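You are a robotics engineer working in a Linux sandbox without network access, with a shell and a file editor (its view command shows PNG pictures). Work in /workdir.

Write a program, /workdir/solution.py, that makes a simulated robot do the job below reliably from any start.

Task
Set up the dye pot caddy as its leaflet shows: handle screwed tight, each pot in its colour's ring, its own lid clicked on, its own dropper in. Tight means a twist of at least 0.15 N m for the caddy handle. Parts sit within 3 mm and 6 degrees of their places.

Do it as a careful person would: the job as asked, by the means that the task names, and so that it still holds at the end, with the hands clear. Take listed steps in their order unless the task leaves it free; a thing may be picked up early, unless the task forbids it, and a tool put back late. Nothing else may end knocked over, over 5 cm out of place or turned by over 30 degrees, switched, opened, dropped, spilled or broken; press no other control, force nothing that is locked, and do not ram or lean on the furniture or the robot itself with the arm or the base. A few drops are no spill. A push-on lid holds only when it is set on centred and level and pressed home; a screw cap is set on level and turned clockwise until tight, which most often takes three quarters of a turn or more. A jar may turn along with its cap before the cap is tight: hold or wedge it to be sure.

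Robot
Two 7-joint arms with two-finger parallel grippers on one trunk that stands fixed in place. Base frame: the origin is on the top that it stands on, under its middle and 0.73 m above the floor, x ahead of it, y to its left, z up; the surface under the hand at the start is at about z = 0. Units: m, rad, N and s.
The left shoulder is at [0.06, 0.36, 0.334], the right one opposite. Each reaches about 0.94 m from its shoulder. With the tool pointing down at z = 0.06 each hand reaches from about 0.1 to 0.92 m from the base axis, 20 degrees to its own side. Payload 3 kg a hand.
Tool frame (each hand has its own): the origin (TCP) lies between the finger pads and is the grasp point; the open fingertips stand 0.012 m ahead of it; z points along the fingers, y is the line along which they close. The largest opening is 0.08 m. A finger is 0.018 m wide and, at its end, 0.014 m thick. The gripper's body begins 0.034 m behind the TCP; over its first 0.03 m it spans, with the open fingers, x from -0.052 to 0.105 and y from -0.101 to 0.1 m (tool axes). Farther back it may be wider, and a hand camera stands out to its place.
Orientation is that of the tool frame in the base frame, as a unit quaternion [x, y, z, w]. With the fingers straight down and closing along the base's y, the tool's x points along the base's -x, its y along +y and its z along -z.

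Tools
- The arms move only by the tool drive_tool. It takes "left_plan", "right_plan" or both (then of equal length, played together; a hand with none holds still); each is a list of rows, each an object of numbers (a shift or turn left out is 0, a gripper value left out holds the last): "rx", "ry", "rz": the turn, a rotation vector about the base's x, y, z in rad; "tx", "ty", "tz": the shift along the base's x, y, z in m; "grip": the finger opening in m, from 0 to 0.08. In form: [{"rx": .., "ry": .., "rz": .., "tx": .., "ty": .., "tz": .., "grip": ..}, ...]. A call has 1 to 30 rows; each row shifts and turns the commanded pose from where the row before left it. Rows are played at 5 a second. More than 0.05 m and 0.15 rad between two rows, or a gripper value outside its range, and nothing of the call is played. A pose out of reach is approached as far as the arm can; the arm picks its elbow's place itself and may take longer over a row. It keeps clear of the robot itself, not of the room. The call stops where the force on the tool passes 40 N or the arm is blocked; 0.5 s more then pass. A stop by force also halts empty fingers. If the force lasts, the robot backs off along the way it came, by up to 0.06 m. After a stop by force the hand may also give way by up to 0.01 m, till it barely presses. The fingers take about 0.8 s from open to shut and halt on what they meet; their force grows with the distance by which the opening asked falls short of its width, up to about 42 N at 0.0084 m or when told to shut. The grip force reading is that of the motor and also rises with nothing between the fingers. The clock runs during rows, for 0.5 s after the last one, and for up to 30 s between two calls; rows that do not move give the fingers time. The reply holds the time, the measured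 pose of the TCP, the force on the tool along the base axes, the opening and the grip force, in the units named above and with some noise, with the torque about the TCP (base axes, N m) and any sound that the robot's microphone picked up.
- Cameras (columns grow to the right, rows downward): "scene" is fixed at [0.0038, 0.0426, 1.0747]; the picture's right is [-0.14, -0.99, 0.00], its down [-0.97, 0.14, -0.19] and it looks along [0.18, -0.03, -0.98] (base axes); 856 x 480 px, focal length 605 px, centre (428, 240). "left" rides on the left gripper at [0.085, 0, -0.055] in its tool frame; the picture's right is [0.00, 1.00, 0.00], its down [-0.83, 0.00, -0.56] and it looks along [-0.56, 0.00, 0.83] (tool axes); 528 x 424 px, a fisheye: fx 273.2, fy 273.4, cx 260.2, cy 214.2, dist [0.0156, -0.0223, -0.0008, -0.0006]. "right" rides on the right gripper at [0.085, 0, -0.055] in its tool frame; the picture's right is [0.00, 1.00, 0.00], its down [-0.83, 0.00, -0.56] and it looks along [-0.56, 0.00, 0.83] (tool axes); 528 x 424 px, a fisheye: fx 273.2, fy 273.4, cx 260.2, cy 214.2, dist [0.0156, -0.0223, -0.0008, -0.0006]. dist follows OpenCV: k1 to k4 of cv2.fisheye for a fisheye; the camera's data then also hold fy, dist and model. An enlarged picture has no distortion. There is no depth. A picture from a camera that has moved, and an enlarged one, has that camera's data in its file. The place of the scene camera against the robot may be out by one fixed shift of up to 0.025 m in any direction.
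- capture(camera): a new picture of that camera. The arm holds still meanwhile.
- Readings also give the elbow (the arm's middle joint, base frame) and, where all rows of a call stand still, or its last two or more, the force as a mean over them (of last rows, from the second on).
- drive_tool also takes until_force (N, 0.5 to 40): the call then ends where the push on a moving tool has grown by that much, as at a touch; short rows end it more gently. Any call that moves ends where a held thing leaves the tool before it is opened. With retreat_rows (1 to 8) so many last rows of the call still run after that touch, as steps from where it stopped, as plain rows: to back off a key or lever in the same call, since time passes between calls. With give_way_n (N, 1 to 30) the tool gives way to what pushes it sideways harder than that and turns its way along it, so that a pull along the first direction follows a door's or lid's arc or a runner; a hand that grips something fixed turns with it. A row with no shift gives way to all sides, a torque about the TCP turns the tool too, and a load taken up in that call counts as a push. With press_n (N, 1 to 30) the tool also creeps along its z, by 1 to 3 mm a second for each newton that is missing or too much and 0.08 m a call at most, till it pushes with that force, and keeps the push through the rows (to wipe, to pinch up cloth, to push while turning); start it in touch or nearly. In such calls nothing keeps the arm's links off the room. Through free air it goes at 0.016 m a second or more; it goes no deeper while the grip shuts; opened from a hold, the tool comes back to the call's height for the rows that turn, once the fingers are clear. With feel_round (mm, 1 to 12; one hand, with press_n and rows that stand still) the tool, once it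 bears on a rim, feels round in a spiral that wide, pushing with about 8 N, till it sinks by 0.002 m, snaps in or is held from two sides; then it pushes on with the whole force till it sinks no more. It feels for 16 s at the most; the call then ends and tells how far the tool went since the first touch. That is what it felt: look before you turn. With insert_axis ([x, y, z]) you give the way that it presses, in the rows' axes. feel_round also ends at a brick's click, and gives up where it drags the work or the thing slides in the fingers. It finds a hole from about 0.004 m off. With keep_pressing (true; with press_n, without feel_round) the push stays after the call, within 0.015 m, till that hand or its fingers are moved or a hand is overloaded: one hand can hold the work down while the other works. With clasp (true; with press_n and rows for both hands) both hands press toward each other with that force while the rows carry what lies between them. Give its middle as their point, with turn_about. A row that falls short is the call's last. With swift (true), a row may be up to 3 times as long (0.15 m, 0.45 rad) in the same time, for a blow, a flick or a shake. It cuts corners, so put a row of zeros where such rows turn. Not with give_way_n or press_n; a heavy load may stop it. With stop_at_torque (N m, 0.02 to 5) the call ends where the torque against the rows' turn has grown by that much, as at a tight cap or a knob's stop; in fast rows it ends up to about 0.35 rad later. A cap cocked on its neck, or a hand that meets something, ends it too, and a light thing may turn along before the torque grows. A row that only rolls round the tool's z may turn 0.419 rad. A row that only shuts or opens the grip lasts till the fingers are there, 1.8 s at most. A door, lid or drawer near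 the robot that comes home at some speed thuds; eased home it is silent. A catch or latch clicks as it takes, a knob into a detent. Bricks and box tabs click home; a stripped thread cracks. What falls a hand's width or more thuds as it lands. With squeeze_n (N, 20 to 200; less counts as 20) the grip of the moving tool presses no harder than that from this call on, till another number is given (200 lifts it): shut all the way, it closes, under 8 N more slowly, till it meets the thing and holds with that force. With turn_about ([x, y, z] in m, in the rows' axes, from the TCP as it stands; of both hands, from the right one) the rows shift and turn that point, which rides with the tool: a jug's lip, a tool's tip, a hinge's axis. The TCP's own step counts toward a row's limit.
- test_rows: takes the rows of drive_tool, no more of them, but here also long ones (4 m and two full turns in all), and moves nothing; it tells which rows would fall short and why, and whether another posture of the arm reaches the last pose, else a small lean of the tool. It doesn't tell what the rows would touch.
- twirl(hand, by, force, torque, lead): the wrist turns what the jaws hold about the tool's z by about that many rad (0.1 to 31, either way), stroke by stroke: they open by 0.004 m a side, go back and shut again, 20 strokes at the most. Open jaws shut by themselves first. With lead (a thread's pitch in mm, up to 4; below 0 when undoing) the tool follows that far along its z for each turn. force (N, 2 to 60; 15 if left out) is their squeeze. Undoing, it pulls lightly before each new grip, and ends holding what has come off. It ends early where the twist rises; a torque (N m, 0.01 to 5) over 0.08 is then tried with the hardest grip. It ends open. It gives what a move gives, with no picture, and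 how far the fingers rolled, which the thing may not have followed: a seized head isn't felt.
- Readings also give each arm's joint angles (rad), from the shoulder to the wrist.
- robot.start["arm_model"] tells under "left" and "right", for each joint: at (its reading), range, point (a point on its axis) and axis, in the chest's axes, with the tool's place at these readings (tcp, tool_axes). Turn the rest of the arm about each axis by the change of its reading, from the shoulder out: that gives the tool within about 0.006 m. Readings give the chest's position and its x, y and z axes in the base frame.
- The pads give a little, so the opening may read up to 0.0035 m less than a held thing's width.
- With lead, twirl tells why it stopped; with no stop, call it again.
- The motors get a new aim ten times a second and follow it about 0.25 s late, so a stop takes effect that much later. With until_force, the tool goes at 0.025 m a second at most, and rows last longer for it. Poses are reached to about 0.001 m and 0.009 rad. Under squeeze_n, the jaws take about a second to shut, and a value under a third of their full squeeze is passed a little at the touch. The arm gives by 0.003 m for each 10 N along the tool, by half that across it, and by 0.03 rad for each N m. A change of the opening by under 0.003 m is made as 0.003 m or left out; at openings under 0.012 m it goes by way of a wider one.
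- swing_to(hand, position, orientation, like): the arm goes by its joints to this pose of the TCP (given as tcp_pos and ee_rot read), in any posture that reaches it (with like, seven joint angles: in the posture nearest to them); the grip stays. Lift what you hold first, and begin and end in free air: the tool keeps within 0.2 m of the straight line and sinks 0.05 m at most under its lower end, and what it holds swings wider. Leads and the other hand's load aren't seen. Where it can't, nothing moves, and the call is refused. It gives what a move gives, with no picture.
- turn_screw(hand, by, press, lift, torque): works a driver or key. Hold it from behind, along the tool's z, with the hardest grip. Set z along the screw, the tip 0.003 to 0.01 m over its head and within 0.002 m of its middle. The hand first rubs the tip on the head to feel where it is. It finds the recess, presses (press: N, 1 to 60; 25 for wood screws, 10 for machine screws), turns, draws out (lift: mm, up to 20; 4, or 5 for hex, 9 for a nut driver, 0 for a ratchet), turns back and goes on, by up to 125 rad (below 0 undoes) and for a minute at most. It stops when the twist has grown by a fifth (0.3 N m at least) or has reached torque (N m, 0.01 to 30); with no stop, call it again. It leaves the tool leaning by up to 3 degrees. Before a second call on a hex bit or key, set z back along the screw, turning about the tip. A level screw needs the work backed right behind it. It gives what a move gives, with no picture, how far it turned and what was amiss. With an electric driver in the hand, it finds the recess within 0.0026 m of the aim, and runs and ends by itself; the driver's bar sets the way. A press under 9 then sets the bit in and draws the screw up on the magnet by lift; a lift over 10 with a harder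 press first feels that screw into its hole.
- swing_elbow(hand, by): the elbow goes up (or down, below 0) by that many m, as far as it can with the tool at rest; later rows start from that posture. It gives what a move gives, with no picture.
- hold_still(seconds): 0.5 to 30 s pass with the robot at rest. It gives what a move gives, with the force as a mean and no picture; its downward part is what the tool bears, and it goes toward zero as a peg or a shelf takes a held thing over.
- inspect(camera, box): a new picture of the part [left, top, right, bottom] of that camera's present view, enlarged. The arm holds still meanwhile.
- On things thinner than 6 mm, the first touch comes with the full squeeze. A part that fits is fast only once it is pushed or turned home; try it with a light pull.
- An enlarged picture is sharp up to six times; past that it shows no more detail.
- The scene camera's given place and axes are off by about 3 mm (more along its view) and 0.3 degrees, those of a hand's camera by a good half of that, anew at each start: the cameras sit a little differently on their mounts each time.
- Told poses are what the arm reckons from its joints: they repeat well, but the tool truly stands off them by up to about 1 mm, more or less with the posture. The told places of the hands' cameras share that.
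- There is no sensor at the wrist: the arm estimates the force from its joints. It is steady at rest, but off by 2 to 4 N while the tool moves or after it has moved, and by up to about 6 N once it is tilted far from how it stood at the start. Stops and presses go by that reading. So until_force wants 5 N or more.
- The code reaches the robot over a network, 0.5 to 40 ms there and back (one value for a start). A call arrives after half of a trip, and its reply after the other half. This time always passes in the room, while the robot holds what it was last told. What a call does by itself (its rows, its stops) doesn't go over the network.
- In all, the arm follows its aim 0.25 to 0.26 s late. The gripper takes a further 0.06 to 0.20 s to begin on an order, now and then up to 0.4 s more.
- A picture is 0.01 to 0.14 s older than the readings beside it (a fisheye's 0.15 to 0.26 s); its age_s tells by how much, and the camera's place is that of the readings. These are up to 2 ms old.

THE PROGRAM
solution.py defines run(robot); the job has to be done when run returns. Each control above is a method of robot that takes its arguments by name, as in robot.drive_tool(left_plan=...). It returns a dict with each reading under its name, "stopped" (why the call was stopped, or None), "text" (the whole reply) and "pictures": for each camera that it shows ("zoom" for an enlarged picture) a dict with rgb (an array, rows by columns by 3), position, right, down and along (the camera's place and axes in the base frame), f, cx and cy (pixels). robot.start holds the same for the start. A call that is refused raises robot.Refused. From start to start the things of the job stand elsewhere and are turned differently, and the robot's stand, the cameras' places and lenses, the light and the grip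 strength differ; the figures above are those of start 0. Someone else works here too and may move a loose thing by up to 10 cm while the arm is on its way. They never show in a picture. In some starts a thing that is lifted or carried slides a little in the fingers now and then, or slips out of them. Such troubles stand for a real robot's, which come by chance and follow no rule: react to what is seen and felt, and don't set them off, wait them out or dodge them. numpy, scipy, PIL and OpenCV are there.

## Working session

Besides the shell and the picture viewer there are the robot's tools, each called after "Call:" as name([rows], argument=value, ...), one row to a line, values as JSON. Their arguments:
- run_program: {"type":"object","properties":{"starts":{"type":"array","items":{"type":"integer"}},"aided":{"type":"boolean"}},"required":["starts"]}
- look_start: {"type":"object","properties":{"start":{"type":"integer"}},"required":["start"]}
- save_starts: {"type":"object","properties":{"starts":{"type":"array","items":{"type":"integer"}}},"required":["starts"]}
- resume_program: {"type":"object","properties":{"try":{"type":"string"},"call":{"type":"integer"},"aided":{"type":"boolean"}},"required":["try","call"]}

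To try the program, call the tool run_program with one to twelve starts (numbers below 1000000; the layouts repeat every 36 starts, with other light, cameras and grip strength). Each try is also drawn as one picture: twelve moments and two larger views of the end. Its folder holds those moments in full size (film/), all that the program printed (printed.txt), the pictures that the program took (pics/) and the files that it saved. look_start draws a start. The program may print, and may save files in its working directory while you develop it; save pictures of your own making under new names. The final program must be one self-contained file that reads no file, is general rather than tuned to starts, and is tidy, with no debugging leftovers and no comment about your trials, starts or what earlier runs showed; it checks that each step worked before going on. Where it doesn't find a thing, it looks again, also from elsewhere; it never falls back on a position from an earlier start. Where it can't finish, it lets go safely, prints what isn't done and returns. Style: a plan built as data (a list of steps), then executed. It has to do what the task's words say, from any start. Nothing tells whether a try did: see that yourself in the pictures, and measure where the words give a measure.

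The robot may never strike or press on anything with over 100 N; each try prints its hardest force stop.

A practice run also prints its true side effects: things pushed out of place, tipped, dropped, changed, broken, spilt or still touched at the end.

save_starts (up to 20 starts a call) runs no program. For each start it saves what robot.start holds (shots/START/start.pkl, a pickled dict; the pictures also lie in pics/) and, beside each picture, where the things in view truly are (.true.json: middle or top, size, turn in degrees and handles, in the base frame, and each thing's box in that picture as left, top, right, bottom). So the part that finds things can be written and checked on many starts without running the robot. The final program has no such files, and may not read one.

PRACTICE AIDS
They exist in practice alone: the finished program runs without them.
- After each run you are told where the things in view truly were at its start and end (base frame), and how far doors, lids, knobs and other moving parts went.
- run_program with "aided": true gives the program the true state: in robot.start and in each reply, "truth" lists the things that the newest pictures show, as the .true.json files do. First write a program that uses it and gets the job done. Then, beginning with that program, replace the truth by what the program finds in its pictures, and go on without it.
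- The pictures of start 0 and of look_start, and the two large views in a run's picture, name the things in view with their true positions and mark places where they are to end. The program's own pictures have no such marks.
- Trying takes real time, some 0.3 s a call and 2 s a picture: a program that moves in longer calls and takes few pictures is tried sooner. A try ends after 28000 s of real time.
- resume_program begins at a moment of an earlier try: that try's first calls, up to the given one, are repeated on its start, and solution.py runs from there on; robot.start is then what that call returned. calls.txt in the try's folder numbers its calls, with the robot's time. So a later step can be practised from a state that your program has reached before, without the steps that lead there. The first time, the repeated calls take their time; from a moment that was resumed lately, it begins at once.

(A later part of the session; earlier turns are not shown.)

View /workdir/view/a.png

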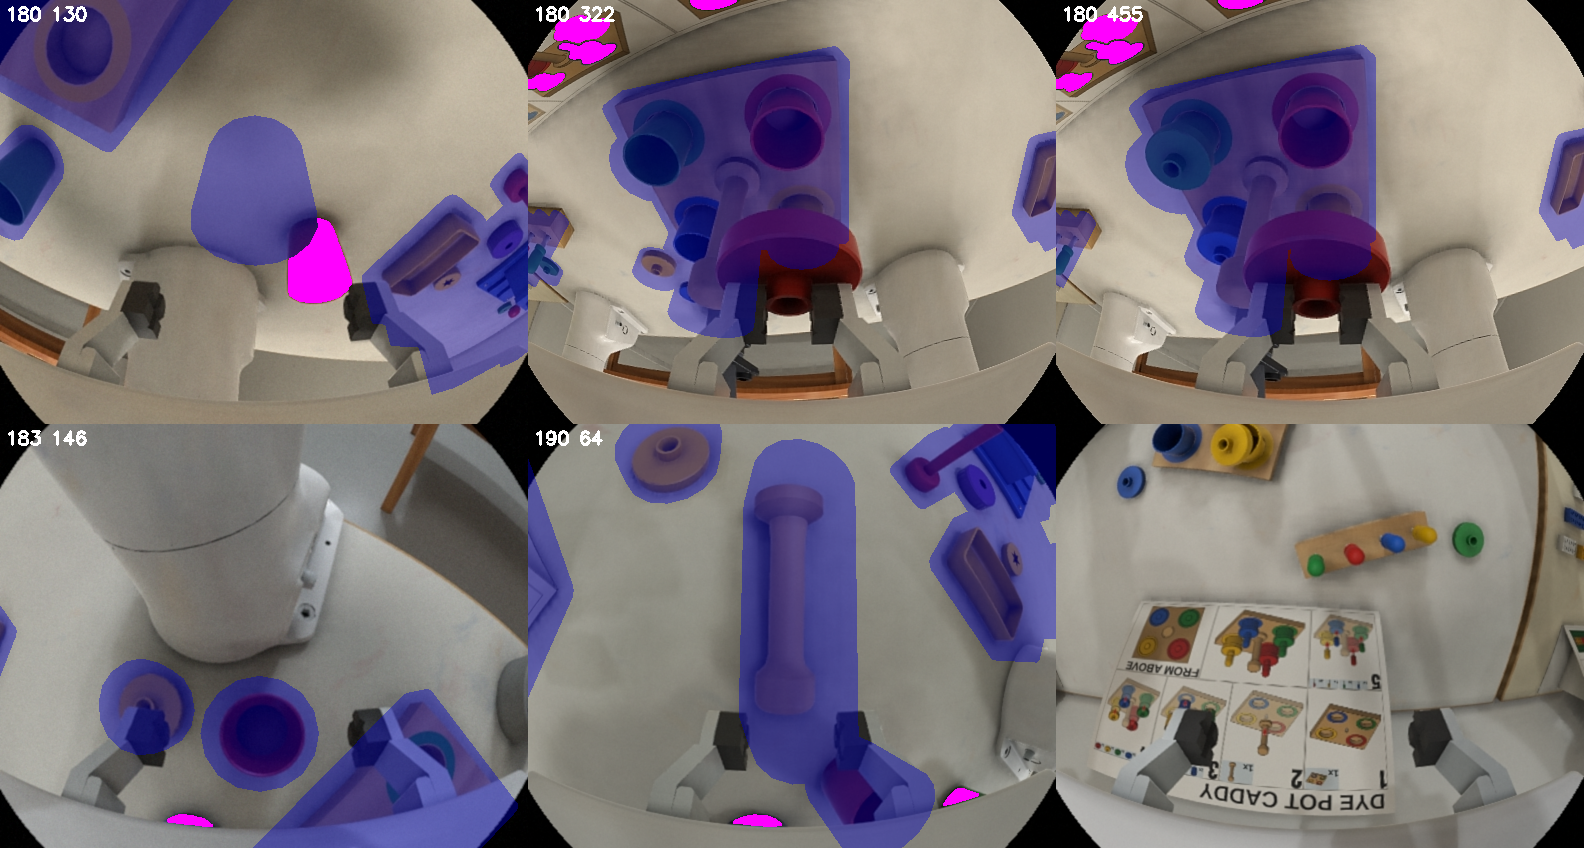

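```bash
cd /workdir; grep -n "TROUBLE\|SHORT\|NONE\|take green\|take_stance\|REFUSED" runs/026_start190/log.txt | awk -F: '$1>500' | sed -E 's/ +/ /g; s/; no clear posture reaches the last pose from here//' | cut -c1-190 | head -24; tail -22 runs/026_start190/log.txt | cut -c1-220
```

```text
512: 407 636.3 take_stance left yaw -66 tilt 20 roll -0 cost 0.12 q [ 0.65 -0.14 0.4 2.56 0.02 1.05 -0.13] 
530: 419 649.0 take green lid 23 options
537: 426 666.6 test_rows r SHORT row 3, 4, 5 (row 3: the arm would meet the robot's body; short by 0.016 m and 0.0 rad; it does with the tool turned by [0.052, -0.227, -0.14] rad about the b
539: 428 668.6 test_rows r SHORT row 5 (row 5: the arm would meet the robot's body; short by 0.004 m and 0.0 rad; it does with the tool turned by [0.209, 0.14, 0.087] rad about the base axes
541: 430 670.8 test_rows r SHORT row 3, 4, 5 (row 3: the arm would meet the robot's body; short by 0.015 m and 0.0 rad; it does with the tool turned by [0.209, 0.14, 0.087] rad about the bas
543: 432 672.1 test_rows r SHORT row 3, 4, 5 (row 3: the arm would meet the robot's body; short by 0.015 m and 0.0 rad; it does with the tool turned by [0.157, 0.175, 0.087] rad about the ba
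544: 432 672.1 take_stance NONE of 23 
546: 432 672.1 take green lid 11 options
549: 435 679.7 test_rows r SHORT row 5 (row 5: the arm would meet the robot's body; short by 0.01 m and 0.0 rad; it does with the tool turned by [0.052, -0.227, -0.14] rad about the base axe
551: 437 681.0 test_rows r SHORT row 3, 4, 5 (row 3: the arm would meet the robot's body; short by 0.015 m and 0.0 rad; it does with the tool turned by [0.0, -0.227, -0.14] rad about the bas
554: 440 686.8 test_rows r SHORT row 5 (row 5: the arm would meet the robot's body; short by 0.02 m and 0.0 rad)
555: 440 686.8 travel TROUBLE there is no clear way for the arm
556: 440 686.8 take_stance NONE of 11 cpu 4.8
558: 440 686.8 take green lid 2 options
559: 440 686.8 travel TROUBLE there is no clear way for the arm
560: 440 686.8 take_stance NONE of 2 cpu 4.5
562: 440 686.8 fit_part TROUBLE the green lid cannot be taken so that it fits its place
606: 496 775.2 take green lid 23 options
611: 501 799.0 test_rows r SHORT row 3, 4, 5 (row 3: the arm would meet the robot's body; short by 0.018 m and 0.0 rad; it does with the tool turned by [0.052, -0.227, -0.14] rad about the b
613: 503 801.7 test_rows r SHORT row 5 (row 5: the arm would meet the robot's body; short by 0.004 m and 0.0 rad; it does with the tool turned by [0.209, 0.14, 0.087] rad about the base axes
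615: 505 803.1 test_rows r SHORT row 3, 4, 5 (row 3: the arm would meet the robot's body; short by 0.016 m and 0.0 rad; it does with the tool turned by [0.209, 0.14, 0.087] rad about the bas
617: 507 804.4 test_rows r SHORT row 3, 4, 5 (row 3: the arm would meet the robot's body; short by 0.016 m and 0.0 rad; it does with the tool turned by [0.157, 0.175, 0.087] rad about the ba
618: 507 804.4 take_stance NONE of 23 
620: 507 804.4 take green lid 11 options
 946 1577.1     drive r [0 0 0 0 0 0]  -> p [ 0.2398 -0.6202  0.3001] F [0. 0. 1.] gap 0.04   
 947 1580.9     swing r dq 0.01  -> p [ 0.5151 -0.1283  0.3222] F [2. 1. 1.] gap 0.04   
 948 1582.5     swing r dq 0.01  -> p [0.2708 0.2138 0.2732] F [1. 1. 1.] gap 0.04   
 949 1584.1     swing r dq 0.02  -> p [0.0584 0.2364 0.1081] F [ 2.  1. -0.] gap 0.04   
 950 1584.1     test_rows r  SHORT row 3, 4, 5 (row 3: the arm would meet the robot's body; short by 0.018 m and 0.0 rad; no clear posture reaches the last pose from here; it does with the tool turned by [0.052, -0.227, 
 951 1586.0     swing r dq 0.03  -> p [0.0533 0.1971 0.0971] F [1. 1. 0.] gap 0.04   
 952 1586.0     test_rows r  
 952 1586.0 take_stance right yaw 82 tilt -30 roll 0 cost 3.27 q [ 0.87  0.51  0.58  2.23 -1.87  0.22  1.69] 
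 953 1586.0     inspect r {'box': [200, 105, 323, 227]} 
 953 1586.0 look_at green lid moved 1.6 ERR [-0.2  0.7 -0.3] tilt 0  score 0.92
 954 1587.7     drive r [ 0.0037  0.0168 -0.0309  0.0021  0.0004 -0.0019]  -> p [0.0568 0.213  0.0656] F [1. 2. 0.] gap 0.04   
 955 1589.0     drive r [ 0.0002  0.0009  0.0006 -0.0011  0.0003 -0.0005]  -> p [0.0567 0.2144 0.0666] F [ 1.  2. -0.] gap 0.04   
 956 1592.0     drive r [ 0.0031  0.0213 -0.0385 -0.0011  0.0003 -0.0005] {'until_force': 9} -> p [0.0603 0.2341 0.0314] F [2. 0. 0.] gap 0.04   
 957 1592.7     drive r [-0.0005  0.0016 -0.0033 -0.0011  0.0003 -0.0005] {'until_force': 9} -> p [0.0603 0.234  0.0315] F [2. 0. 0.] gap 0.04   
 957 1592.7 take TROUBLE the fingers met something on the way to the green lid
 957 1592.7 finish ==========
 958 1594.5     drive r [-0.0057 -0.038   0.0659 -0.0011  0.0003 -0.0005]  -> p [0.0547 0.1962 0.0966] F [1. 0. 0.] gap 0.04   
 959 1595.8     swing r dq 0.02  -> p [0.0532 0.1958 0.1564] F [ 1. -0. -0.] gap 0.04   
 960 1598.5     swing r dq 0.13  -> p [ 0.5651 -0.0281  0.3888] F [2. 0. 1.] gap 0.04   
 961 1600.1     swing r dq 0.03  -> p [ 0.4974 -0.6153  0.3727] F [1. 1. 0.] gap 0.04   
 962 1602.8     swing r dq 0.04  -> p [ 0.2091 -0.8692  0.4968] F [-0.  0. -1.] gap 0.04   
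 962 1602.8 END cpu 398
```

```bash
cd /workdir && wc -l dev/parts/*.py && cat dev/parts/10_head.py dev/parts/20_things.py
```

```text
  104 dev/parts/10_head.py
  114 dev/parts/20_things.py
  285 dev/parts/30_vision.py
  178 dev/parts/40_world.py
  148 dev/parts/50_body.py
  274 dev/parts/60_motion.py
  546 dev/parts/70_job.py
   55 dev/parts/80_plan.py
 1704 total
"""Set up the dye pot caddy: handle, pots, lids, droppers.

The hand cameras find every part by fitting its outline to the colours in the pictures. The moves
are planned against a model of the robot and of what stands on the table, and each step is checked
by touch, sound and sight before the next one begins. Units: m, rad, N; poses are 4 x 4 matrices.
"""
import heapq
import itertools
from contextlib import suppress
from dataclasses import dataclass, replace
from functools import lru_cache, partial

import cv2
import numpy as np
from scipy.optimize import minimize
from scipy.spatial.transform import Rotation

HANDS = ('left', 'right')
COLOURS = ('red', 'yellow', 'green', 'blue')
UP = np.array([0., 0., 1.])
DEG = np.pi / 180

ATTEMPTS = 9                                    # for each step
TIGHT = .004                                    # least room between the hand and anything else
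APPROACH = .08                                  # length of the straight way to a part
LOOK_OUT = .195                                 # height of the tool when it looks at a place
TWIST = .3                                      # N m to which the handle is tightened
THREAD = 6 * np.pi                              # how far it turns till then
CLOSE_REACHES = (.012, .006, .003, .0015, .001)
SLIDES = (0, .003, .006, .009, .012, .016, .02, -.004)          # how a held part may have moved in the fingers
SWINGS = np.array([-6, 6, -13, 13, -22, 22]) * DEG
YAWS = np.arange(0, 360, 7.5) * DEG
TILTS = np.array([0, -10, 10, -20, 20, -30, 30, -40, 40, 50]) * DEG
LYING_TILTS = np.array([45, 35, 25, 12, 0, -12, -25]) * DEG
ROLLS = np.array([0, -15, 15, -30, 30]) * DEG
# Poses of the right tool (point, yaw, tilt) from which the table is surveyed; the left one mirrors them.
VIEWS = (((.40, -.54, .32), 0, 25), ((.48, -.34, .33), 0, 28), ((.44, -.04, .35), 0, 8), ((.30, -.10, .33), 0, 35))
MORE_VIEWS = (((.30, -.08, .29), 90, 20), ((.36, -.24, .29), 180, 10), ((.36, -.40, .29), 90, 15),
              ((.24, -.62, .30), 90, 25))


class Trouble(Exception):
    """Something did not go as planned; the step may be tried again."""


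class Blocked(Trouble):
    """The arm cannot get there this way."""


# ---------------------------------------------------------------------------------------- geometry

def about_y(angle):
    c, s, o = np.cos(angle), np.sin(angle), np.zeros(np.shape(angle))
    return np.stack([c, o, s, o, o + 1, o, -s, o, c], -1).reshape(np.shape(angle) + (3, 3))


def about_z(angle):
    c, s, o = np.cos(angle), np.sin(angle), np.zeros(np.shape(angle))
    return np.stack([c, -s, o, s, c, o, o, o, o + 1], -1).reshape(np.shape(angle) + (3, 3))


def turn_by(vector):
    return Rotation.from_rotvec(vector).as_matrix()


def turn_between(a, b):
    """The rotation vector that takes the orientation of pose a to that of pose b."""
    return Rotation.from_matrix(b[:3, :3] @ a[:3, :3].T).as_rotvec()


def pose_of(point, axes=np.eye(3)):
    pose = np.eye(4)
    pose[:3, :3], pose[:3, 3] = axes, point
    return pose


def shifted(pose, shift):
    return pose_of(pose[:3, 3] + shift, pose[:3, :3])


def placed(pose, points):
    return np.asarray(points, float) @ pose[:3, :3].T + pose[:3, 3]


def length(vectors):
    return np.linalg.norm(vectors, axis=-1)


def heading(vector):
    return np.arctan2(vector[1], vector[0])


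def lean_of(pose):
    return np.arccos(np.clip(pose[2, 2], -1, 1))


def lies(pose):
    return lean_of(pose) > 45 * DEG


def ramp(values, low, high):
    return np.clip((values - low) / (high - low), 0, 1)


# -------------------------------------------------------------------------------------- the things

@dataclass(frozen=True)
class Kind:
    """A kind of round part. Heights on a part count from its lower end."""
    profile: tuple      # (radius, height) along its coloured outline
    grip: float         # height at which it is taken
    ledge: float        # height under which the fingertips cannot go
    width: float        # finger gap when it is held
    opening: float      # finger gap on the way to it
    squeeze: float
    steepest: float     # greatest angle between the fingers and its axis when it is put home
    stands: float       # height of its lower end above the table while it waits
    on_side: tuple      # the same, and the rise of its axis, when it lies
    entry: float        # height of its lower end where it meets its place in the caddy
    seat: float         # the same when it is home
    lying_grips: tuple = ()     # further heights at which it can be taken when it lies
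    tube: tuple = ()            # profile of a colourless piece under the coloured one

    @property
    def radius(self):
        return max(radius for radius, _ in self.profile)

    @property
    def height(self):
        return self.profile[-1][1]

    def radius_at(self, height):
        return np.interp(height, *np.array(self.profile).T[::-1])


KINDS = {
    'handle': Kind(profile=((.021, 0), (.022, .001), (.022, .008), (.0122, .016), (.0105, .030), (.0105, .097),
                            (.013, .104), (.0178, .110), (.0178, .126), (.015, .131), (.009, .134)),
                   grip=.119, ledge=0., width=.0345, opening=.060, squeeze=200, steepest=12 * DEG,
                   stands=0., on_side=(.022, -2 * DEG), entry=.038, seat=.028, lying_grips=(.08, .05)),
    'pot': Kind(profile=((.0208, 0), (.0226, .004), (.0232, .018), (.0258, .048), (.0261, .052), (.026, .058)),
                grip=.046, ledge=0., width=.0496, opening=.074, squeeze=25, steepest=48 * DEG,
                stands=0., on_side=(.023, 4 * DEG), entry=.024, seat=.008),
    'lid': Kind(profile=((.0288, 0), (.0289, .011), (.028, .012), (.009, .012), (.009, .022)),
                grip=.017, ledge=.012, width=.0168, opening=.040, squeeze=30, steepest=22 * DEG,
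                stands=0., on_side=None, entry=.066, seat=.057),
    'dropper': Kind(profile=((.0105, .060), (.0105, .066), (.009, .068), (.0104, .076), (.0104, .0957),
                             (.0078, .1028), (.002, .106)),
                    grip=.085, ledge=0., width=.0205, opening=.040, squeeze=20, steepest=70 * DEG,
                    stands=.005, on_side=(.004, 5 * DEG), entry=.079, seat=.019,
                    tube=((.0014, 0), (.0045, .014), (.0045, .060))),
}
BOARD_HALF, BOARD_TOP, RING_RADIUS = .098, .024, .036
BLOCK_TOP, BLOCK_RIM = .04, .027
RINGS = {'yellow': (.055, .055), 'blue': (.055, -.055), 'green': (-.055, -.055), 'red': (-.055, .055)}


def disc(radius, height=0.):
    return (radius, height - .0002), (radius, height)


def stack(kinds):
    """The profile of a ring with these parts on it."""
    profile = disc(RING_RADIUS, BOARD_TOP)
    for kind in map(KINDS.get, kinds):
        upper = tuple((r, z + kind.seat) for r, z in kind.profile if z + kind.seat > BOARD_TOP)
        profile = tuple(point for point in profile if point[1] <= upper[0][1] + 1e-6) + upper
    return profile


# A model is a list of round pieces: (colour, profile, pose of the piece in the model). The leaflet, a
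# tent of card, is known by the four lids in its view from above; its origin is the middle of its front edge.
LEAFLET_HALF, LEAFLET_TOP, LEAFLET_LEAN, LEAFLET_TO_WALL = .21, .265, 27 * DEG, .215
LEAFLET_MARGIN = .125       # so much bare card may lie beside a leaflet's first drawing
LEAFLET = [(colour, disc(.0177), pose_of([height * np.tan(LEAFLET_LEAN), across, height],
                                         about_y(LEAFLET_LEAN - np.pi / 2)))
           for colour, across, height in (('blue', -.1545, .036), ('green', -.096, .036),
                                          ('yellow', -.1545, .089), ('red', -.096, .089))]


@dataclass(eq=False)
class Part:
    kind: str
    colour: str
    pose: np.ndarray = None     # None while it is held or its place is not known
    home: bool = False          # it is in its place in the caddy

    def __str__(self):
        return self.kind if self.kind == 'handle' else f'{self.colour} {self.kind}'

    @property
    def spec(self):
        return KINDS[self.kind]

    @property
    def model(self):
        return [(self.colour, self.spec.profile, np.eye(4))]

    @property
    def whole_model(self):
        return self.model + ([('pale', self.spec.tube, np.eye(4))] if self.spec.tube else [])

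    @property
    def lying(self):
        return lies(self.pose)

    def middle(self, pose):
        """The middle of its coloured piece."""
        return placed(pose, UP * (self.spec.profile[0][1] + self.spec.height) / 2)

    def rests(self):
        """The ways in which it can rest at the origin, each with a weight for how likely it is."""
        yield pose_of(UP * self.spec.stands), 1.
        if self.spec.on_side:
            height, rise = self.spec.on_side
            yield pose_of(UP * height, about_y(np.pi / 2 - rise)), 1. if self.kind == 'handle' else .6
```

```bash
cd /workdir && cat dev/parts/30_vision.py
```

```text
# ------------------------------------------------------------------------------------------ vision

ROUND = np.stack([np.cos(np.arange(49) * np.pi / 24), np.sin(np.arange(49) * np.pi / 24)], -1)
# A finger pad as its hand's camera sees it, in mm: outward from its face, and across the line of sight.
PAD_OUTLINE = ((12.8, .8), (8.6, 12.4), (-1.7, 12.3), (-2.8, 10.4), (-2.5, 8.8), (-4.4, 7.7), (-5.3, 4.9),
               (-5.3, 2.), (-4.6, -.3), (-2.9, -1.7), (-3.8, -3.8), (-2.6, -8.4), (5.1, -8.7), (12., -.3))


def white_of(rgb):
    """The colour cast of a camera, from a picture that shows mostly table and gripper."""
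    pixels = rgb.reshape(-1, 3).astype(float)
    pixels = pixels[pixels.min(1) > 40]
    for _ in range(2):
        tints = pixels / pixels.mean(1, keepdims=True)
        white = np.median(tints, 0)
        pixels = pixels[length(tints - white) < .1]
    return white


def colour_maps(rgb, white):
    """For each colour, how surely each pixel shows it, from 0 to 1."""
    smooth = cv2.GaussianBlur((rgb / white).astype(np.float32), (0, 0), .7)
    hue, sat, value = cv2.split(cv2.cvtColor(smooth, cv2.COLOR_RGB2HSV))
    sat = sat * value / (value + 3) * ramp(value, 12, 24)

    def near(middle, full, none):
        return ramp(np.abs((hue - middle + 180) % 360 - 180), none, full)

    golden = ramp((hue - 37.5) / 5 + (sat - .55) / .25, -.5, .5)
    return {'red': near(0, 9, 21) * ramp(sat, .22, .48),
            'yellow': near(44, 12, 26) * ramp(sat, .28, .55) * golden,
            'green': near(131, 30, 60) * ramp(sat, .14, .38),
            'blue': near(222, 14, 30) * ramp(sat, .22, .46),
            'other': near(290, 40, 50) * ramp(sat, .3, .45),
            'pale': ramp(sat, .38, .22) * ramp(value, 30, 60),
            'wood': near(32, 12, 20) * ramp(sat, .14, .30) * (1 - golden * ramp(sat, .28, .55))}


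class Picture:
    """A picture of a hand camera, with the pose and the finger gap of that hand and the camera's place on it."""

    def __init__(self, data, white, tool, gap, mount=None):
        self.eye = np.array(data['position']) if mount is None else placed(tool, mount)
        self.axes = np.array([data['right'], data['down'], data['along']])
        self.focal = np.array([data['f'], data.get('fy') or data['f']])
        self.centre = np.array([data['cx'], data['cy']]) - .5
        self.dist = data.get('dist')
        self.size = np.array(data['rgb'].shape[1::-1])
        self.maps = colour_maps(data['rgb'], white)
        self.smooth = cv2.GaussianBlur(data['rgb'].astype(np.float32), (0, 0), .7)
        self.tool, self.from_base, self.gap = tool, np.linalg.inv(tool), gap
        self.hidden = None

    def _bent(self, angle):
        return np.polyval([*self.dist[::-1], 1], angle ** 2)

    def project(self, points):
        seen = (points - self.eye) @ self.axes.T
        if self.dist is None:
            return seen[..., :2] / np.maximum(seen[..., 2:], 1e-3) * self.focal + self.centre
        side = length(seen[..., :2])[..., None] + 1e-12
        angle = np.minimum(np.arctan2(side, seen[..., 2:]), 1.5)
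        return seen[..., :2] / side * angle * self._bent(angle) * self.focal + self.centre

    def on_level(self, pixels, height):
        """Where the rays through these pixels meet a level plane."""
        flat = (pixels - self.centre) / self.focal
        if self.dist is not None:
            angle = side = length(flat)[..., None] + 1e-12
            for _ in range(4):
                angle = side / self._bent(angle)
            flat = flat / side * np.tan(np.minimum(angle, 1.5))
        rays = flat @ self.axes[:2] + self.axes[2]
        return self.eye + rays * (height - self.eye[2]) / np.minimum(rays[..., 2:], -1e-3)

    def shows(self, points):
        """Which points lie in the picture, and not behind the hand's own body or fingers or what is hidden."""
        pixels = self.project(points)
        inside = ((pixels > 3) & (pixels < self.size - 4)).all(-1)
        if self.hidden is not None:
            columns, rows = np.moveaxis(np.clip(pixels, 0, self.size - 1).astype(int), -1, 0)
            inside &= self.hidden[rows, columns] == 0
        eye = placed(self.from_base, self.eye)
        rays = placed(self.from_base, points) - eye
        inside &= rays @ (self.from_base[:3, :3] @ self.axes[2]) > np.cos(1.03) * length(rays)
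        inside &= rays[..., 2] > -.38 * rays[..., 0]
        for x in (.011, 0., -.011):
            share = (x - eye[0]) / np.minimum(rays[..., 0], -1e-6)
            _, y, z = np.moveaxis(eye + share[..., None] * rays, -1, 0)
            out = np.abs(y) - self.gap / 2
            inside &= ~((share < 1.03) & (z < .014) & (out > -.002) & (out < .018 - np.minimum(z, 0)))
        return inside

    def sample(self, image, pixels):
        grid = np.clip(pixels, -9, 9999).astype(np.float32)
        return cv2.remap(image, grid[..., 0], grid[..., 1], cv2.INTER_LINEAR, borderMode=cv2.BORDER_REPLICATE)

    def paint(self, mask, points, value=1):
        """Fill the convex outline of these points."""
        pixels = np.clip(self.project(points.reshape(-1, 3)), -4000, 4000)
        cv2.fillConvexPoly(mask, cv2.convexHull(np.int32(pixels * 16)), value, shift=4)

    def silhouette(self, model, pose):
        mask = np.zeros(self.size[::-1], np.uint8)
        for _, profile, offset in model:
            circles = placed(pose @ offset, surface(profile)[2])
            for pair in zip(circles, circles[1:]):
                self.paint(mask, np.array(pair))
        return mask

    def hide(self, model, pose):
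        """Take note of a thing in the way, so that nothing is looked for behind it."""
        mask = cv2.dilate(self.silhouette(model, pose), np.ones((11, 11)))
        self.hidden = mask if self.hidden is None else mask | self.hidden

    def blobs(self, colour):
        outlines, _ = cv2.findContours(np.uint8(self.maps[colour] > .5), cv2.RETR_EXTERNAL, cv2.CHAIN_APPROX_NONE)
        return [outline[:, 0].astype(float) for outline in outlines if len(outline) > 20]


def mount_of(picture):
    """Where a camera truly sits in its tool's frame, by where it sees the open finger pads."""
    corners = np.array(PAD_OUTLINE) / 1000
    sides = np.roll(corners, -1, 0) - corners
    flat = np.concatenate([corners + share * sides for share in (.2, .4, .6, .8)])
    out = np.tile(sides[:, ::-1] * [1, -1] / length(sides)[:, None], (4, 1))
    weights = np.tile(length(sides), 8)

    def misfit(error, step):
        rims = np.array([flat - step * out, flat + step * out])
        points = [.003, picture.gap / 2, -.002] + rims @ [[0, 1, 0], [.55, 0, .835]]
        points = np.concatenate([points, points * [1, -1, 1]], 1) - error
        inside, outside = picture.sample(picture.smooth, picture.project(placed(picture.tool, points))).mean(-1)
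        return -weights @ np.minimum((outside - inside) / (outside + inside + 20), .3)

    error = np.zeros(3)
    for step in (.0015, .0005):
        simplex = error + np.r_[np.zeros((1, 3)), np.eye(3) * step]
        error = minimize(misfit, error, (step,), 'Nelder-Mead',
                         options={'initial_simplex': simplex, 'xatol': 2e-5, 'fatol': 1}).x
    return placed(picture.from_base, picture.eye) + error * (length(error) < .008)


@lru_cache(maxsize=None)
def surface(profile):
    """Points and normals of a round piece, as grids along and around it, and its circles."""
    def spun(rows):
        rows = np.array(rows)[:, None]
        return np.concatenate([rows[..., :1] * ROUND, rows[..., 1:] + 0 * ROUND[:, :1]], -1)

    points, normals = [profile[0]], [(0., -1.)]
    for a, b in zip(np.array(profile), np.array(profile[1:])):
        count = 2 + int(length(b - a) / .003)
        points += list(np.linspace(a, b, count))
        normals += [np.array([b[1] - a[1], a[0] - b[0]]) / length(b - a)] * count
    return spun(points + [profile[-1]]), spun(normals + [(0., 1.)]), spun(profile)


def outline(picture, model, pose):
    """For each piece: its colour, the points of its outline that the picture shows, their normals."""
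    mask = None
    for colour, profile, offset in model:
        frame = pose @ offset
        grid = np.concatenate([placed(frame, surface(profile)[0]), surface(profile)[1] @ frame[:3, :3].T], -1)
        facing = ((picture.eye - grid[..., :3]) * grid[..., 3:]).sum(-1)
        found = []
        for one, other in ((np.s_[:-1], np.s_[1:]), (np.s_[:, :-1], np.s_[:, 1:])):
            turns = facing[one] * facing[other] < 0
            share = (facing[one][turns] / (facing[one][turns] - facing[other][turns]))[:, None]
            found.append(grid[one][turns] * (1 - share) + grid[other][turns] * share)
        found = np.concatenate(found)
        found = found[picture.shows(found[:, :3])]
        if len(found):
            mask = picture.silhouette(model, pose) if mask is None else mask
            points, normals = found[:, :3], found[:, 3:] / length(found[:, 3:])[:, None]
            pixel = length(points - picture.eye)[:, None] / picture.focal[0]
            free = picture.sample(mask, picture.project(points + 2.5 * pixel * normals)[None])[0] == 0
            if free.any():
                yield colour, points[free], normals[free]


def edges(picture, model, pose, reach):
    """Look for the colour's edge across the outline. Gives points, normals, offsets, clearness."""
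    found = [np.zeros((0, 8))]
    for colour, points, normals in outline(picture, model, pose):
        span = np.maximum(reach, 3 * length(points - picture.eye) / picture.focal[0])
        steps = span[:, None] * np.linspace(-1, 1, 40)
        pixels = picture.project(points[:, None] + steps[..., None] * normals[:, None])
        values = picture.sample(picture.maps[colour], pixels)
        if picture.dist is None and reach < .0025:      # seen edge-on, a glossy wall mirrors what is round it
            rgb = picture.sample(picture.smooth, pixels)
            contrast = length(rgb - rgb[:, -6:].mean(1, keepdims=True))
            contrast = contrast / np.maximum(contrast[:, :12].mean(1, keepdims=True), 24)
            values = np.maximum(values * (colour != 'pale'), ramp(contrast, .25, .75))
        sums = np.cumsum(values - .5, 1)
        last = np.clip(sums.argmax(1), 2, 36)
        peak = sums[np.arange(len(last)), last]
        clear = peak / (last + 1) - (sums[:, -1] - peak) / (39 - last)
        found.append(np.c_[points, normals, span * (2 * last - 38) / 39, np.clip(clear, 0, 1)])
    found = np.concatenate(found)
    return found[:, :3], found[:, 3:6], found[:, 6], found[:, 7]


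def agreement(picture, model, pose, slack):
    """How much of a model's outline the picture bears out, from 0 to 1."""
    points, _, offsets, clear = edges(picture, model, pose, 2.5 * slack)
    slack = np.maximum(slack, 1.2 * length(points - picture.eye) / picture.focal[0])
    return (clear / (1 + (offsets / slack / 1.5) ** 4)).sum() / max(len(clear), 10)


def share_in_view(picture, model, pose):
    return np.mean([picture.shows(placed(pose @ offset, surface(profile)[2])).mean() for _, profile, offset in model])


def fit(pictures, model, pose, spread, reaches, pivot=None):
    """Move a model till its outline lies on the edges in the pictures.

    spread: how far it may be off in shift and turn (six numbers, or a 6 x 6 matrix of such ways).
    reaches: how far from the outline the edges are looked for, round by round.
    """
    ways = np.diag(spread) if np.ndim(spread) == 1 else spread
    pivot = pose[:3, 3] if pivot is None else pivot
    first, moved = pose, np.zeros(6)
    for reach in reaches:
        found = [edges(picture, model, pose, reach) for picture in pictures]
        points, normals, offsets, clear = (np.concatenate(column) for column in zip(*found))
        slopes = np.c_[normals, np.cross(points - pivot, normals)] @ ways
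        wanted, weights = offsets + slopes @ moved, ramp(clear, .3, .8)
        for scale in (reach, reach / 2, reach / 4):
            weighted = slopes.T * weights / (1 + ((wanted - slopes @ moved) / scale) ** 2) ** 2 / (reach / 2) ** 2
            moved = np.linalg.solve(weighted @ slopes + np.eye(6), weighted @ wanted)
        shift, turn = (ways @ moved)[:3], turn_by((ways @ moved)[3:])
        pose = pose_of(pivot + shift + turn @ (first[:3, 3] - pivot), turn @ first[:3, :3])
    return pose


def patches(picture, piece, rest):
    """Patches of a piece's colour and size: where its middle would be, and their long direction."""
    colour, profile, offset = piece
    radius, low, high = max(r for r, _ in profile), profile[0][1], profile[-1][1]
    middle = placed(rest @ offset, UP * (low + high) / 2)
    for blob in picture.blobs(colour):
        points = picture.on_level(blob, middle[2])[:, :2]
        centre, sides, angle = cv2.minAreaRect(np.float32(points))
        if 1.1 * radius < min(sides) and max(sides) < 4 * radius + 2 * (high - low):
            yield np.array(centre), angle * DEG + (np.pi / 2 if sides[1] > sides[0] else 0), middle[:2]


def guesses(picture, model, rest):
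    """Poses in which a model could explain patches of the picture; rest is its pose at the origin."""
    def pose(centre, middle, yaw):
        return pose_of([*centre, 0], about_z(yaw)) @ shifted(rest, [*-middle, 0])

    found = [list(patches(picture, piece, rest)) for piece in model]
    if len(model) == 1:
        for centre, along, middle in found[0]:
            for yaw in (along, along + np.pi) if abs(rest[2, 2]) < .5 else (0.,):
                yield pose(centre, middle, yaw)
    for ones, others in itertools.combinations(found, 2):
        for (a, _, own_a), (b, _, own_b) in itertools.product(ones, others):
            if abs(length(b - a) / length(own_b - own_a) - 1) < .12:
                yield pose((a + b) / 2, (own_a + own_b) / 2, heading(b - a) - heading(own_b - own_a))


def search(pictures, model, rest, allowed):
    """All poses of a model that the pictures bear out, each with the weight of the evidence."""
    spread = np.array([.01, .01, .001, 0, 0, .15 if len(model) > 1 or abs(rest[2, 2]) < .5 else 0])
    found = []
    for picture in pictures:
        for guess in filter(allowed, guesses(picture, model, rest)):
            if any(np.abs(guess - pose)[:3, 3].max() < .008 and np.abs(guess - pose).max() < .2 for _, pose in found):
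                continue
            pose = fit([picture], model, guess, spread, (.012, .006))
            if agreement(picture, model, pose, .0015) < .4:
                continue
            pose, weight = fit(pictures, model, pose, spread, (.008, .005)), 0.
            for view in pictures:
                share = share_in_view(view, model, pose)
                if share > .3:
                    own = fit([view], model, pose, spread / 10, (.005,))
                    weight += max(agreement(view, model, own, .0015) - .45, -.12) * share ** 2
            found.append((weight, pose))
    return found
```

```bash
cd /workdir && cat dev/parts/40_world.py
```

```text
# -------------------------------------------------------------------------- what stands on the table

def solid(centre, top, half=(0., 0.), radius=0., yaw=0., taper=0.):
    """A rounded box that stands on the table; with taper it narrows upward like a tent."""
    return [centre[0], centre[1], np.cos(yaw), np.sin(yaw), *half, radius, top, taper]


def distance_to(solids, points):
    """The distance from each point to the nearest solid, below 0 inside one."""
    x, y, cos, sin, half_u, half_v, radius, top, taper = np.array(solids, np.float32).T
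    points = np.asarray(points, np.float32)
    dx, dy, z = points[..., :1] - x, points[..., 1:2] - y, points[..., 2:]
    u = (np.abs(dx * cos + dy * sin) - half_u + taper * z) / np.hypot(1, taper)
    v = np.abs(dy * cos - dx * sin) - half_v
    side = np.hypot(np.maximum(u, 0), np.maximum(v, 0)) + np.minimum(np.maximum(u, v), 0) - radius
    over = z - top
    return (np.hypot(np.maximum(side, 0), np.maximum(over, 0)) + np.minimum(np.maximum(side, over), 0)).min(-1)


def corners_of(one, margin):
    x, y, cos, sin, half_u, half_v, radius, top, taper = one
    rim = ROUND[1::3]
    flats = [(np.sign(rim) * [half_u - taper * z, half_v] + rim * (radius + margin), z) for z in (0, top + margin)]
    return np.concatenate([np.c_[flat @ [[cos, sin], [-sin, cos]] + [x, y], np.full(len(rim), z)] for flat, z in flats])


def solid_of(part, pose):
    ends = placed(pose, [[0, 0, 0], [0, 0, part.spec.height]])
    radius = part.spec.radius if part.kind != 'handle' or lies(pose) else .019
    top = ends[:, 2].max() + radius * np.sin(lean_of(pose))
    return solid(ends.mean(0), top, (length((ends[1] - ends[0])[:2]) / 2, 0), radius, heading(ends[1] - ends[0]))


def tent(front, half):
    depth = LEAFLET_TOP * np.tan(LEAFLET_LEAN)
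    return solid(placed(front, [depth, 0, 0]), LEAFLET_TOP, (depth, half), .003, heading(front[:, 0]),
                 np.tan(LEAFLET_LEAN))


def accounted_for(picture, known):
    """The pixels that the known solids may cover."""
    mask = np.zeros(picture.size[::-1], np.uint8)
    for corners in (corners_of(one, .008) for one in known):
        if picture.shows(np.r_[corners, [corners.mean(0)]]).any():
            picture.paint(mask, corners)
    return mask


def strange_pixels(picture, accounted, colours):
    """The pixels of these colours that are not accounted for."""
    strange = np.uint8(np.max([picture.maps[colour] for colour in colours], 0) > .5) & ~accounted
    return cv2.morphologyEx(strange, cv2.MORPH_OPEN, np.ones((3, 3)))


def taken_up(pictures, known, palettes, points):
    """For each set of colours: which points lie on strange pixels in most pictures, and on bare ones in no near one."""
    votes, views = np.zeros((len(palettes), *points.shape[:-1])), 0
    for picture in pictures:
        accounted, pixels = accounted_for(picture, known), picture.project(points).reshape(len(points), -1, 2)
        shown = picture.shows(points)
        plain = shown & (length(points - picture.eye) < .6) & (picture.sample(accounted, pixels).reshape(shown.shape) == 0)
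        views += shown
        for vote, colours in zip(votes, palettes):
            strange = cv2.dilate(strange_pixels(picture, accounted, colours), np.ones((5, 5)))
            vote += np.where(picture.sample(strange, pixels).reshape(shown.shape), shown, plain * -len(pictures))
    return votes > .7 * views


class World:
    """Where the parts, the caddy, the leaflet and all other things are."""

    def __init__(self):
        self.handle = Part('handle', 'wood')
        self.parts = [self.handle] + [Part(kind, colour) for kind in ('pot', 'lid', 'dropper') for colour in COLOURS]
        self.caddy = self.leaflet = self.block = None
        self.others = [solid((.4, 0), .15, (.4, 1.2)), solid((.65, 0), .28, (.22, 1.2))]    # till they are seen

    def part(self, kind, colour):
        return next(part for part in self.parts if (part.kind, part.colour) == (kind, colour))

    def caddy_model(self, colours=COLOURS):
        return [(colour, stack(part.kind for part in self.parts if part.home and part.colour == colour),
                 pose_of([*RINGS[colour], 0])) for colour in colours]

    def place_of(self, part):
        """The pose of a part when it is home."""
        return self.caddy @ pose_of([*RINGS.get(part.colour, (0, 0)), part.spec.seat])

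    def known(self, but=()):
        solids = [solid_of(part, self.place_of(part) if part.home else part.pose) for part in self.parts
                  if part not in but and (part.home or part.pose is not None)]
        if self.caddy is not None:
            solids.append(solid(self.caddy[:, 3], BOARD_TOP, (BOARD_HALF, BOARD_HALF), yaw=heading(self.caddy[:, 0])))
        if self.leaflet is not None:
            solids.append(tent(self.leaflet, LEAFLET_HALF))
        return solids

    def solids(self, but=()):
        wall = None if self.leaflet is None else solid((self.leaflet[0, 3] + LEAFLET_TO_WALL + .5, 0), 2., (.5, 2.))
        return self.known(but) + self.others + ROBOT_STAND + [one for one in (self.block, wall) if one]

    def under(self, part):
        """The parts that are home in the same ring."""
        return [one for one in self.parts if one.home and one.colour == part.colour and one is not part]

    def sighting(self, pictures, part):
        """How much better the pictures bear out a ring with this part on it than without it."""
        before, scores = part.home, []
        for part.home in (True, False):
            model = self.caddy_model([part.colour])
            poses = [fit([one], model, self.caddy, [.001, .001, .0003, 0, 0, 0], (.003, .0015)) for one in pictures]
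            scores.append([agreement(one, model, pose, .0009) for one, pose in zip(pictures, poses)])
        part.home = before
        return np.mean(np.subtract(*scores))

    def read(self, pictures):
        """Find everything anew in pictures of the whole table. Gives the parts that were not found."""
        def best(found, earlier):
            weight, pose = max(found, key=lambda one: one[0], default=(0, None))
            return pose if weight > .15 else earlier

        def open_to_parts(pose):
            point = pose[:3, 3] * [1, 1, 0]
            return -.2 < point[0] < .8 and abs(point[1]) < .8 and distance_to(closed, point) > 0

        self.leaflet = best(search(pictures, LEAFLET, np.eye(4), lambda pose: pose[0, 0] > .7), self.leaflet)
        closed = ROBOT_STAND[:1] + ([] if self.leaflet is None else [tent(self.leaflet, LEAFLET_HALF)])
        self.caddy = best(search(pictures, self.caddy_model(), np.eye(4), open_to_parts), self.caddy)
        loose = [part for part in self.parts if not part.home]
        if self.caddy is None or self.leaflet is None:
            return loose
        for part in loose:
            part.pose = None
        closed = self.known()
        found = [(weight * likely, pose, part) for part in loose for rest, likely in part.rests()
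                 for weight, pose in search(pictures, part.model, rest, open_to_parts)]
        for weight, pose, part in sorted(found, key=lambda one: -one[0]):
            if weight > .15 and part.pose is None and distance_to(self.known(), part.middle(pose)) > .004:
                part.pose = pose
        for part in loose:      # a pot or a dropper may have slipped straight into its place
            if part.pose is None and len(self.under(part)) == {'pot': 0, 'dropper': 2}.get(part.kind):
                part.home = self.sighting(pictures, part) > .02
        waiting = [part.pose[:2, 3] for part in loose if part.spec.tube and part.pose is not None and not part.lying]
        if len(waiting) == len(COLOURS):
            centre, sides, angle = cv2.minAreaRect(np.float32(waiting))
            self.block = solid(centre, BLOCK_TOP, np.array(sides) / 2 + BLOCK_RIM, yaw=angle * DEG)
        self.others = self.leaflets_beside(pictures)
        self.others += self.clutter(pictures)
        return [part for part in loose if part.pose is None and not part.home]

    def leaflets_beside(self, pictures):
        """Tents for the leaflets of other jobs, which stand in one row with ours."""
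        tents = []
        for side in (1, -1):
            across, height = np.meshgrid(side * np.arange(LEAFLET_HALF + .06, .9, .01), np.arange(.03, .22, .01))
            points = self.leaflet[:3, 3] + np.stack([height * np.tan(LEAFLET_LEAN), across, height], -1)
            drawn = np.flatnonzero(taken_up(pictures, self.known(), [COLOURS], points)[0].sum(0) > 1)
            edge = across[0, drawn[0] if len(drawn) else -1] - side * LEAFLET_MARGIN
            tents.append(tent(pose_of(self.leaflet[:3, 3] + [0, edge + side * .4, 0]), .4))
        return tents

    def clutter(self, pictures):
        """Boxes round all other coloured things."""
        step, known, boxes = .006, self.known() + self.others, []
        grid = np.stack(np.meshgrid(np.arange(0, .7, step), np.arange(-.8, .8, step), np.arange(.015, .14, .012),
                                    indexing='ij'), -1)
        for taken in taken_up(pictures, known, [(colour,) for colour in COLOURS + ('other',)], grid):
            tops = (taken * grid[..., 2]).max(-1)
            for level in (.01, .045, .08):
                count, labels = cv2.connectedComponents(np.uint8(tops > level))
                for cells in (labels == label for label in range(1, count)):
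                    if taken[cells].sum() > 5:
                        centre, sides, angle = cv2.minAreaRect(np.float32(grid[..., 0, :2][cells]))
                        top = tops[cells].max() + .012 if level > .07 else min(tops[cells].max() + .012, level + .04)
                        boxes.append(solid(centre, top, np.array(sides) / 2, step / 2, angle * DEG))
        return boxes
```

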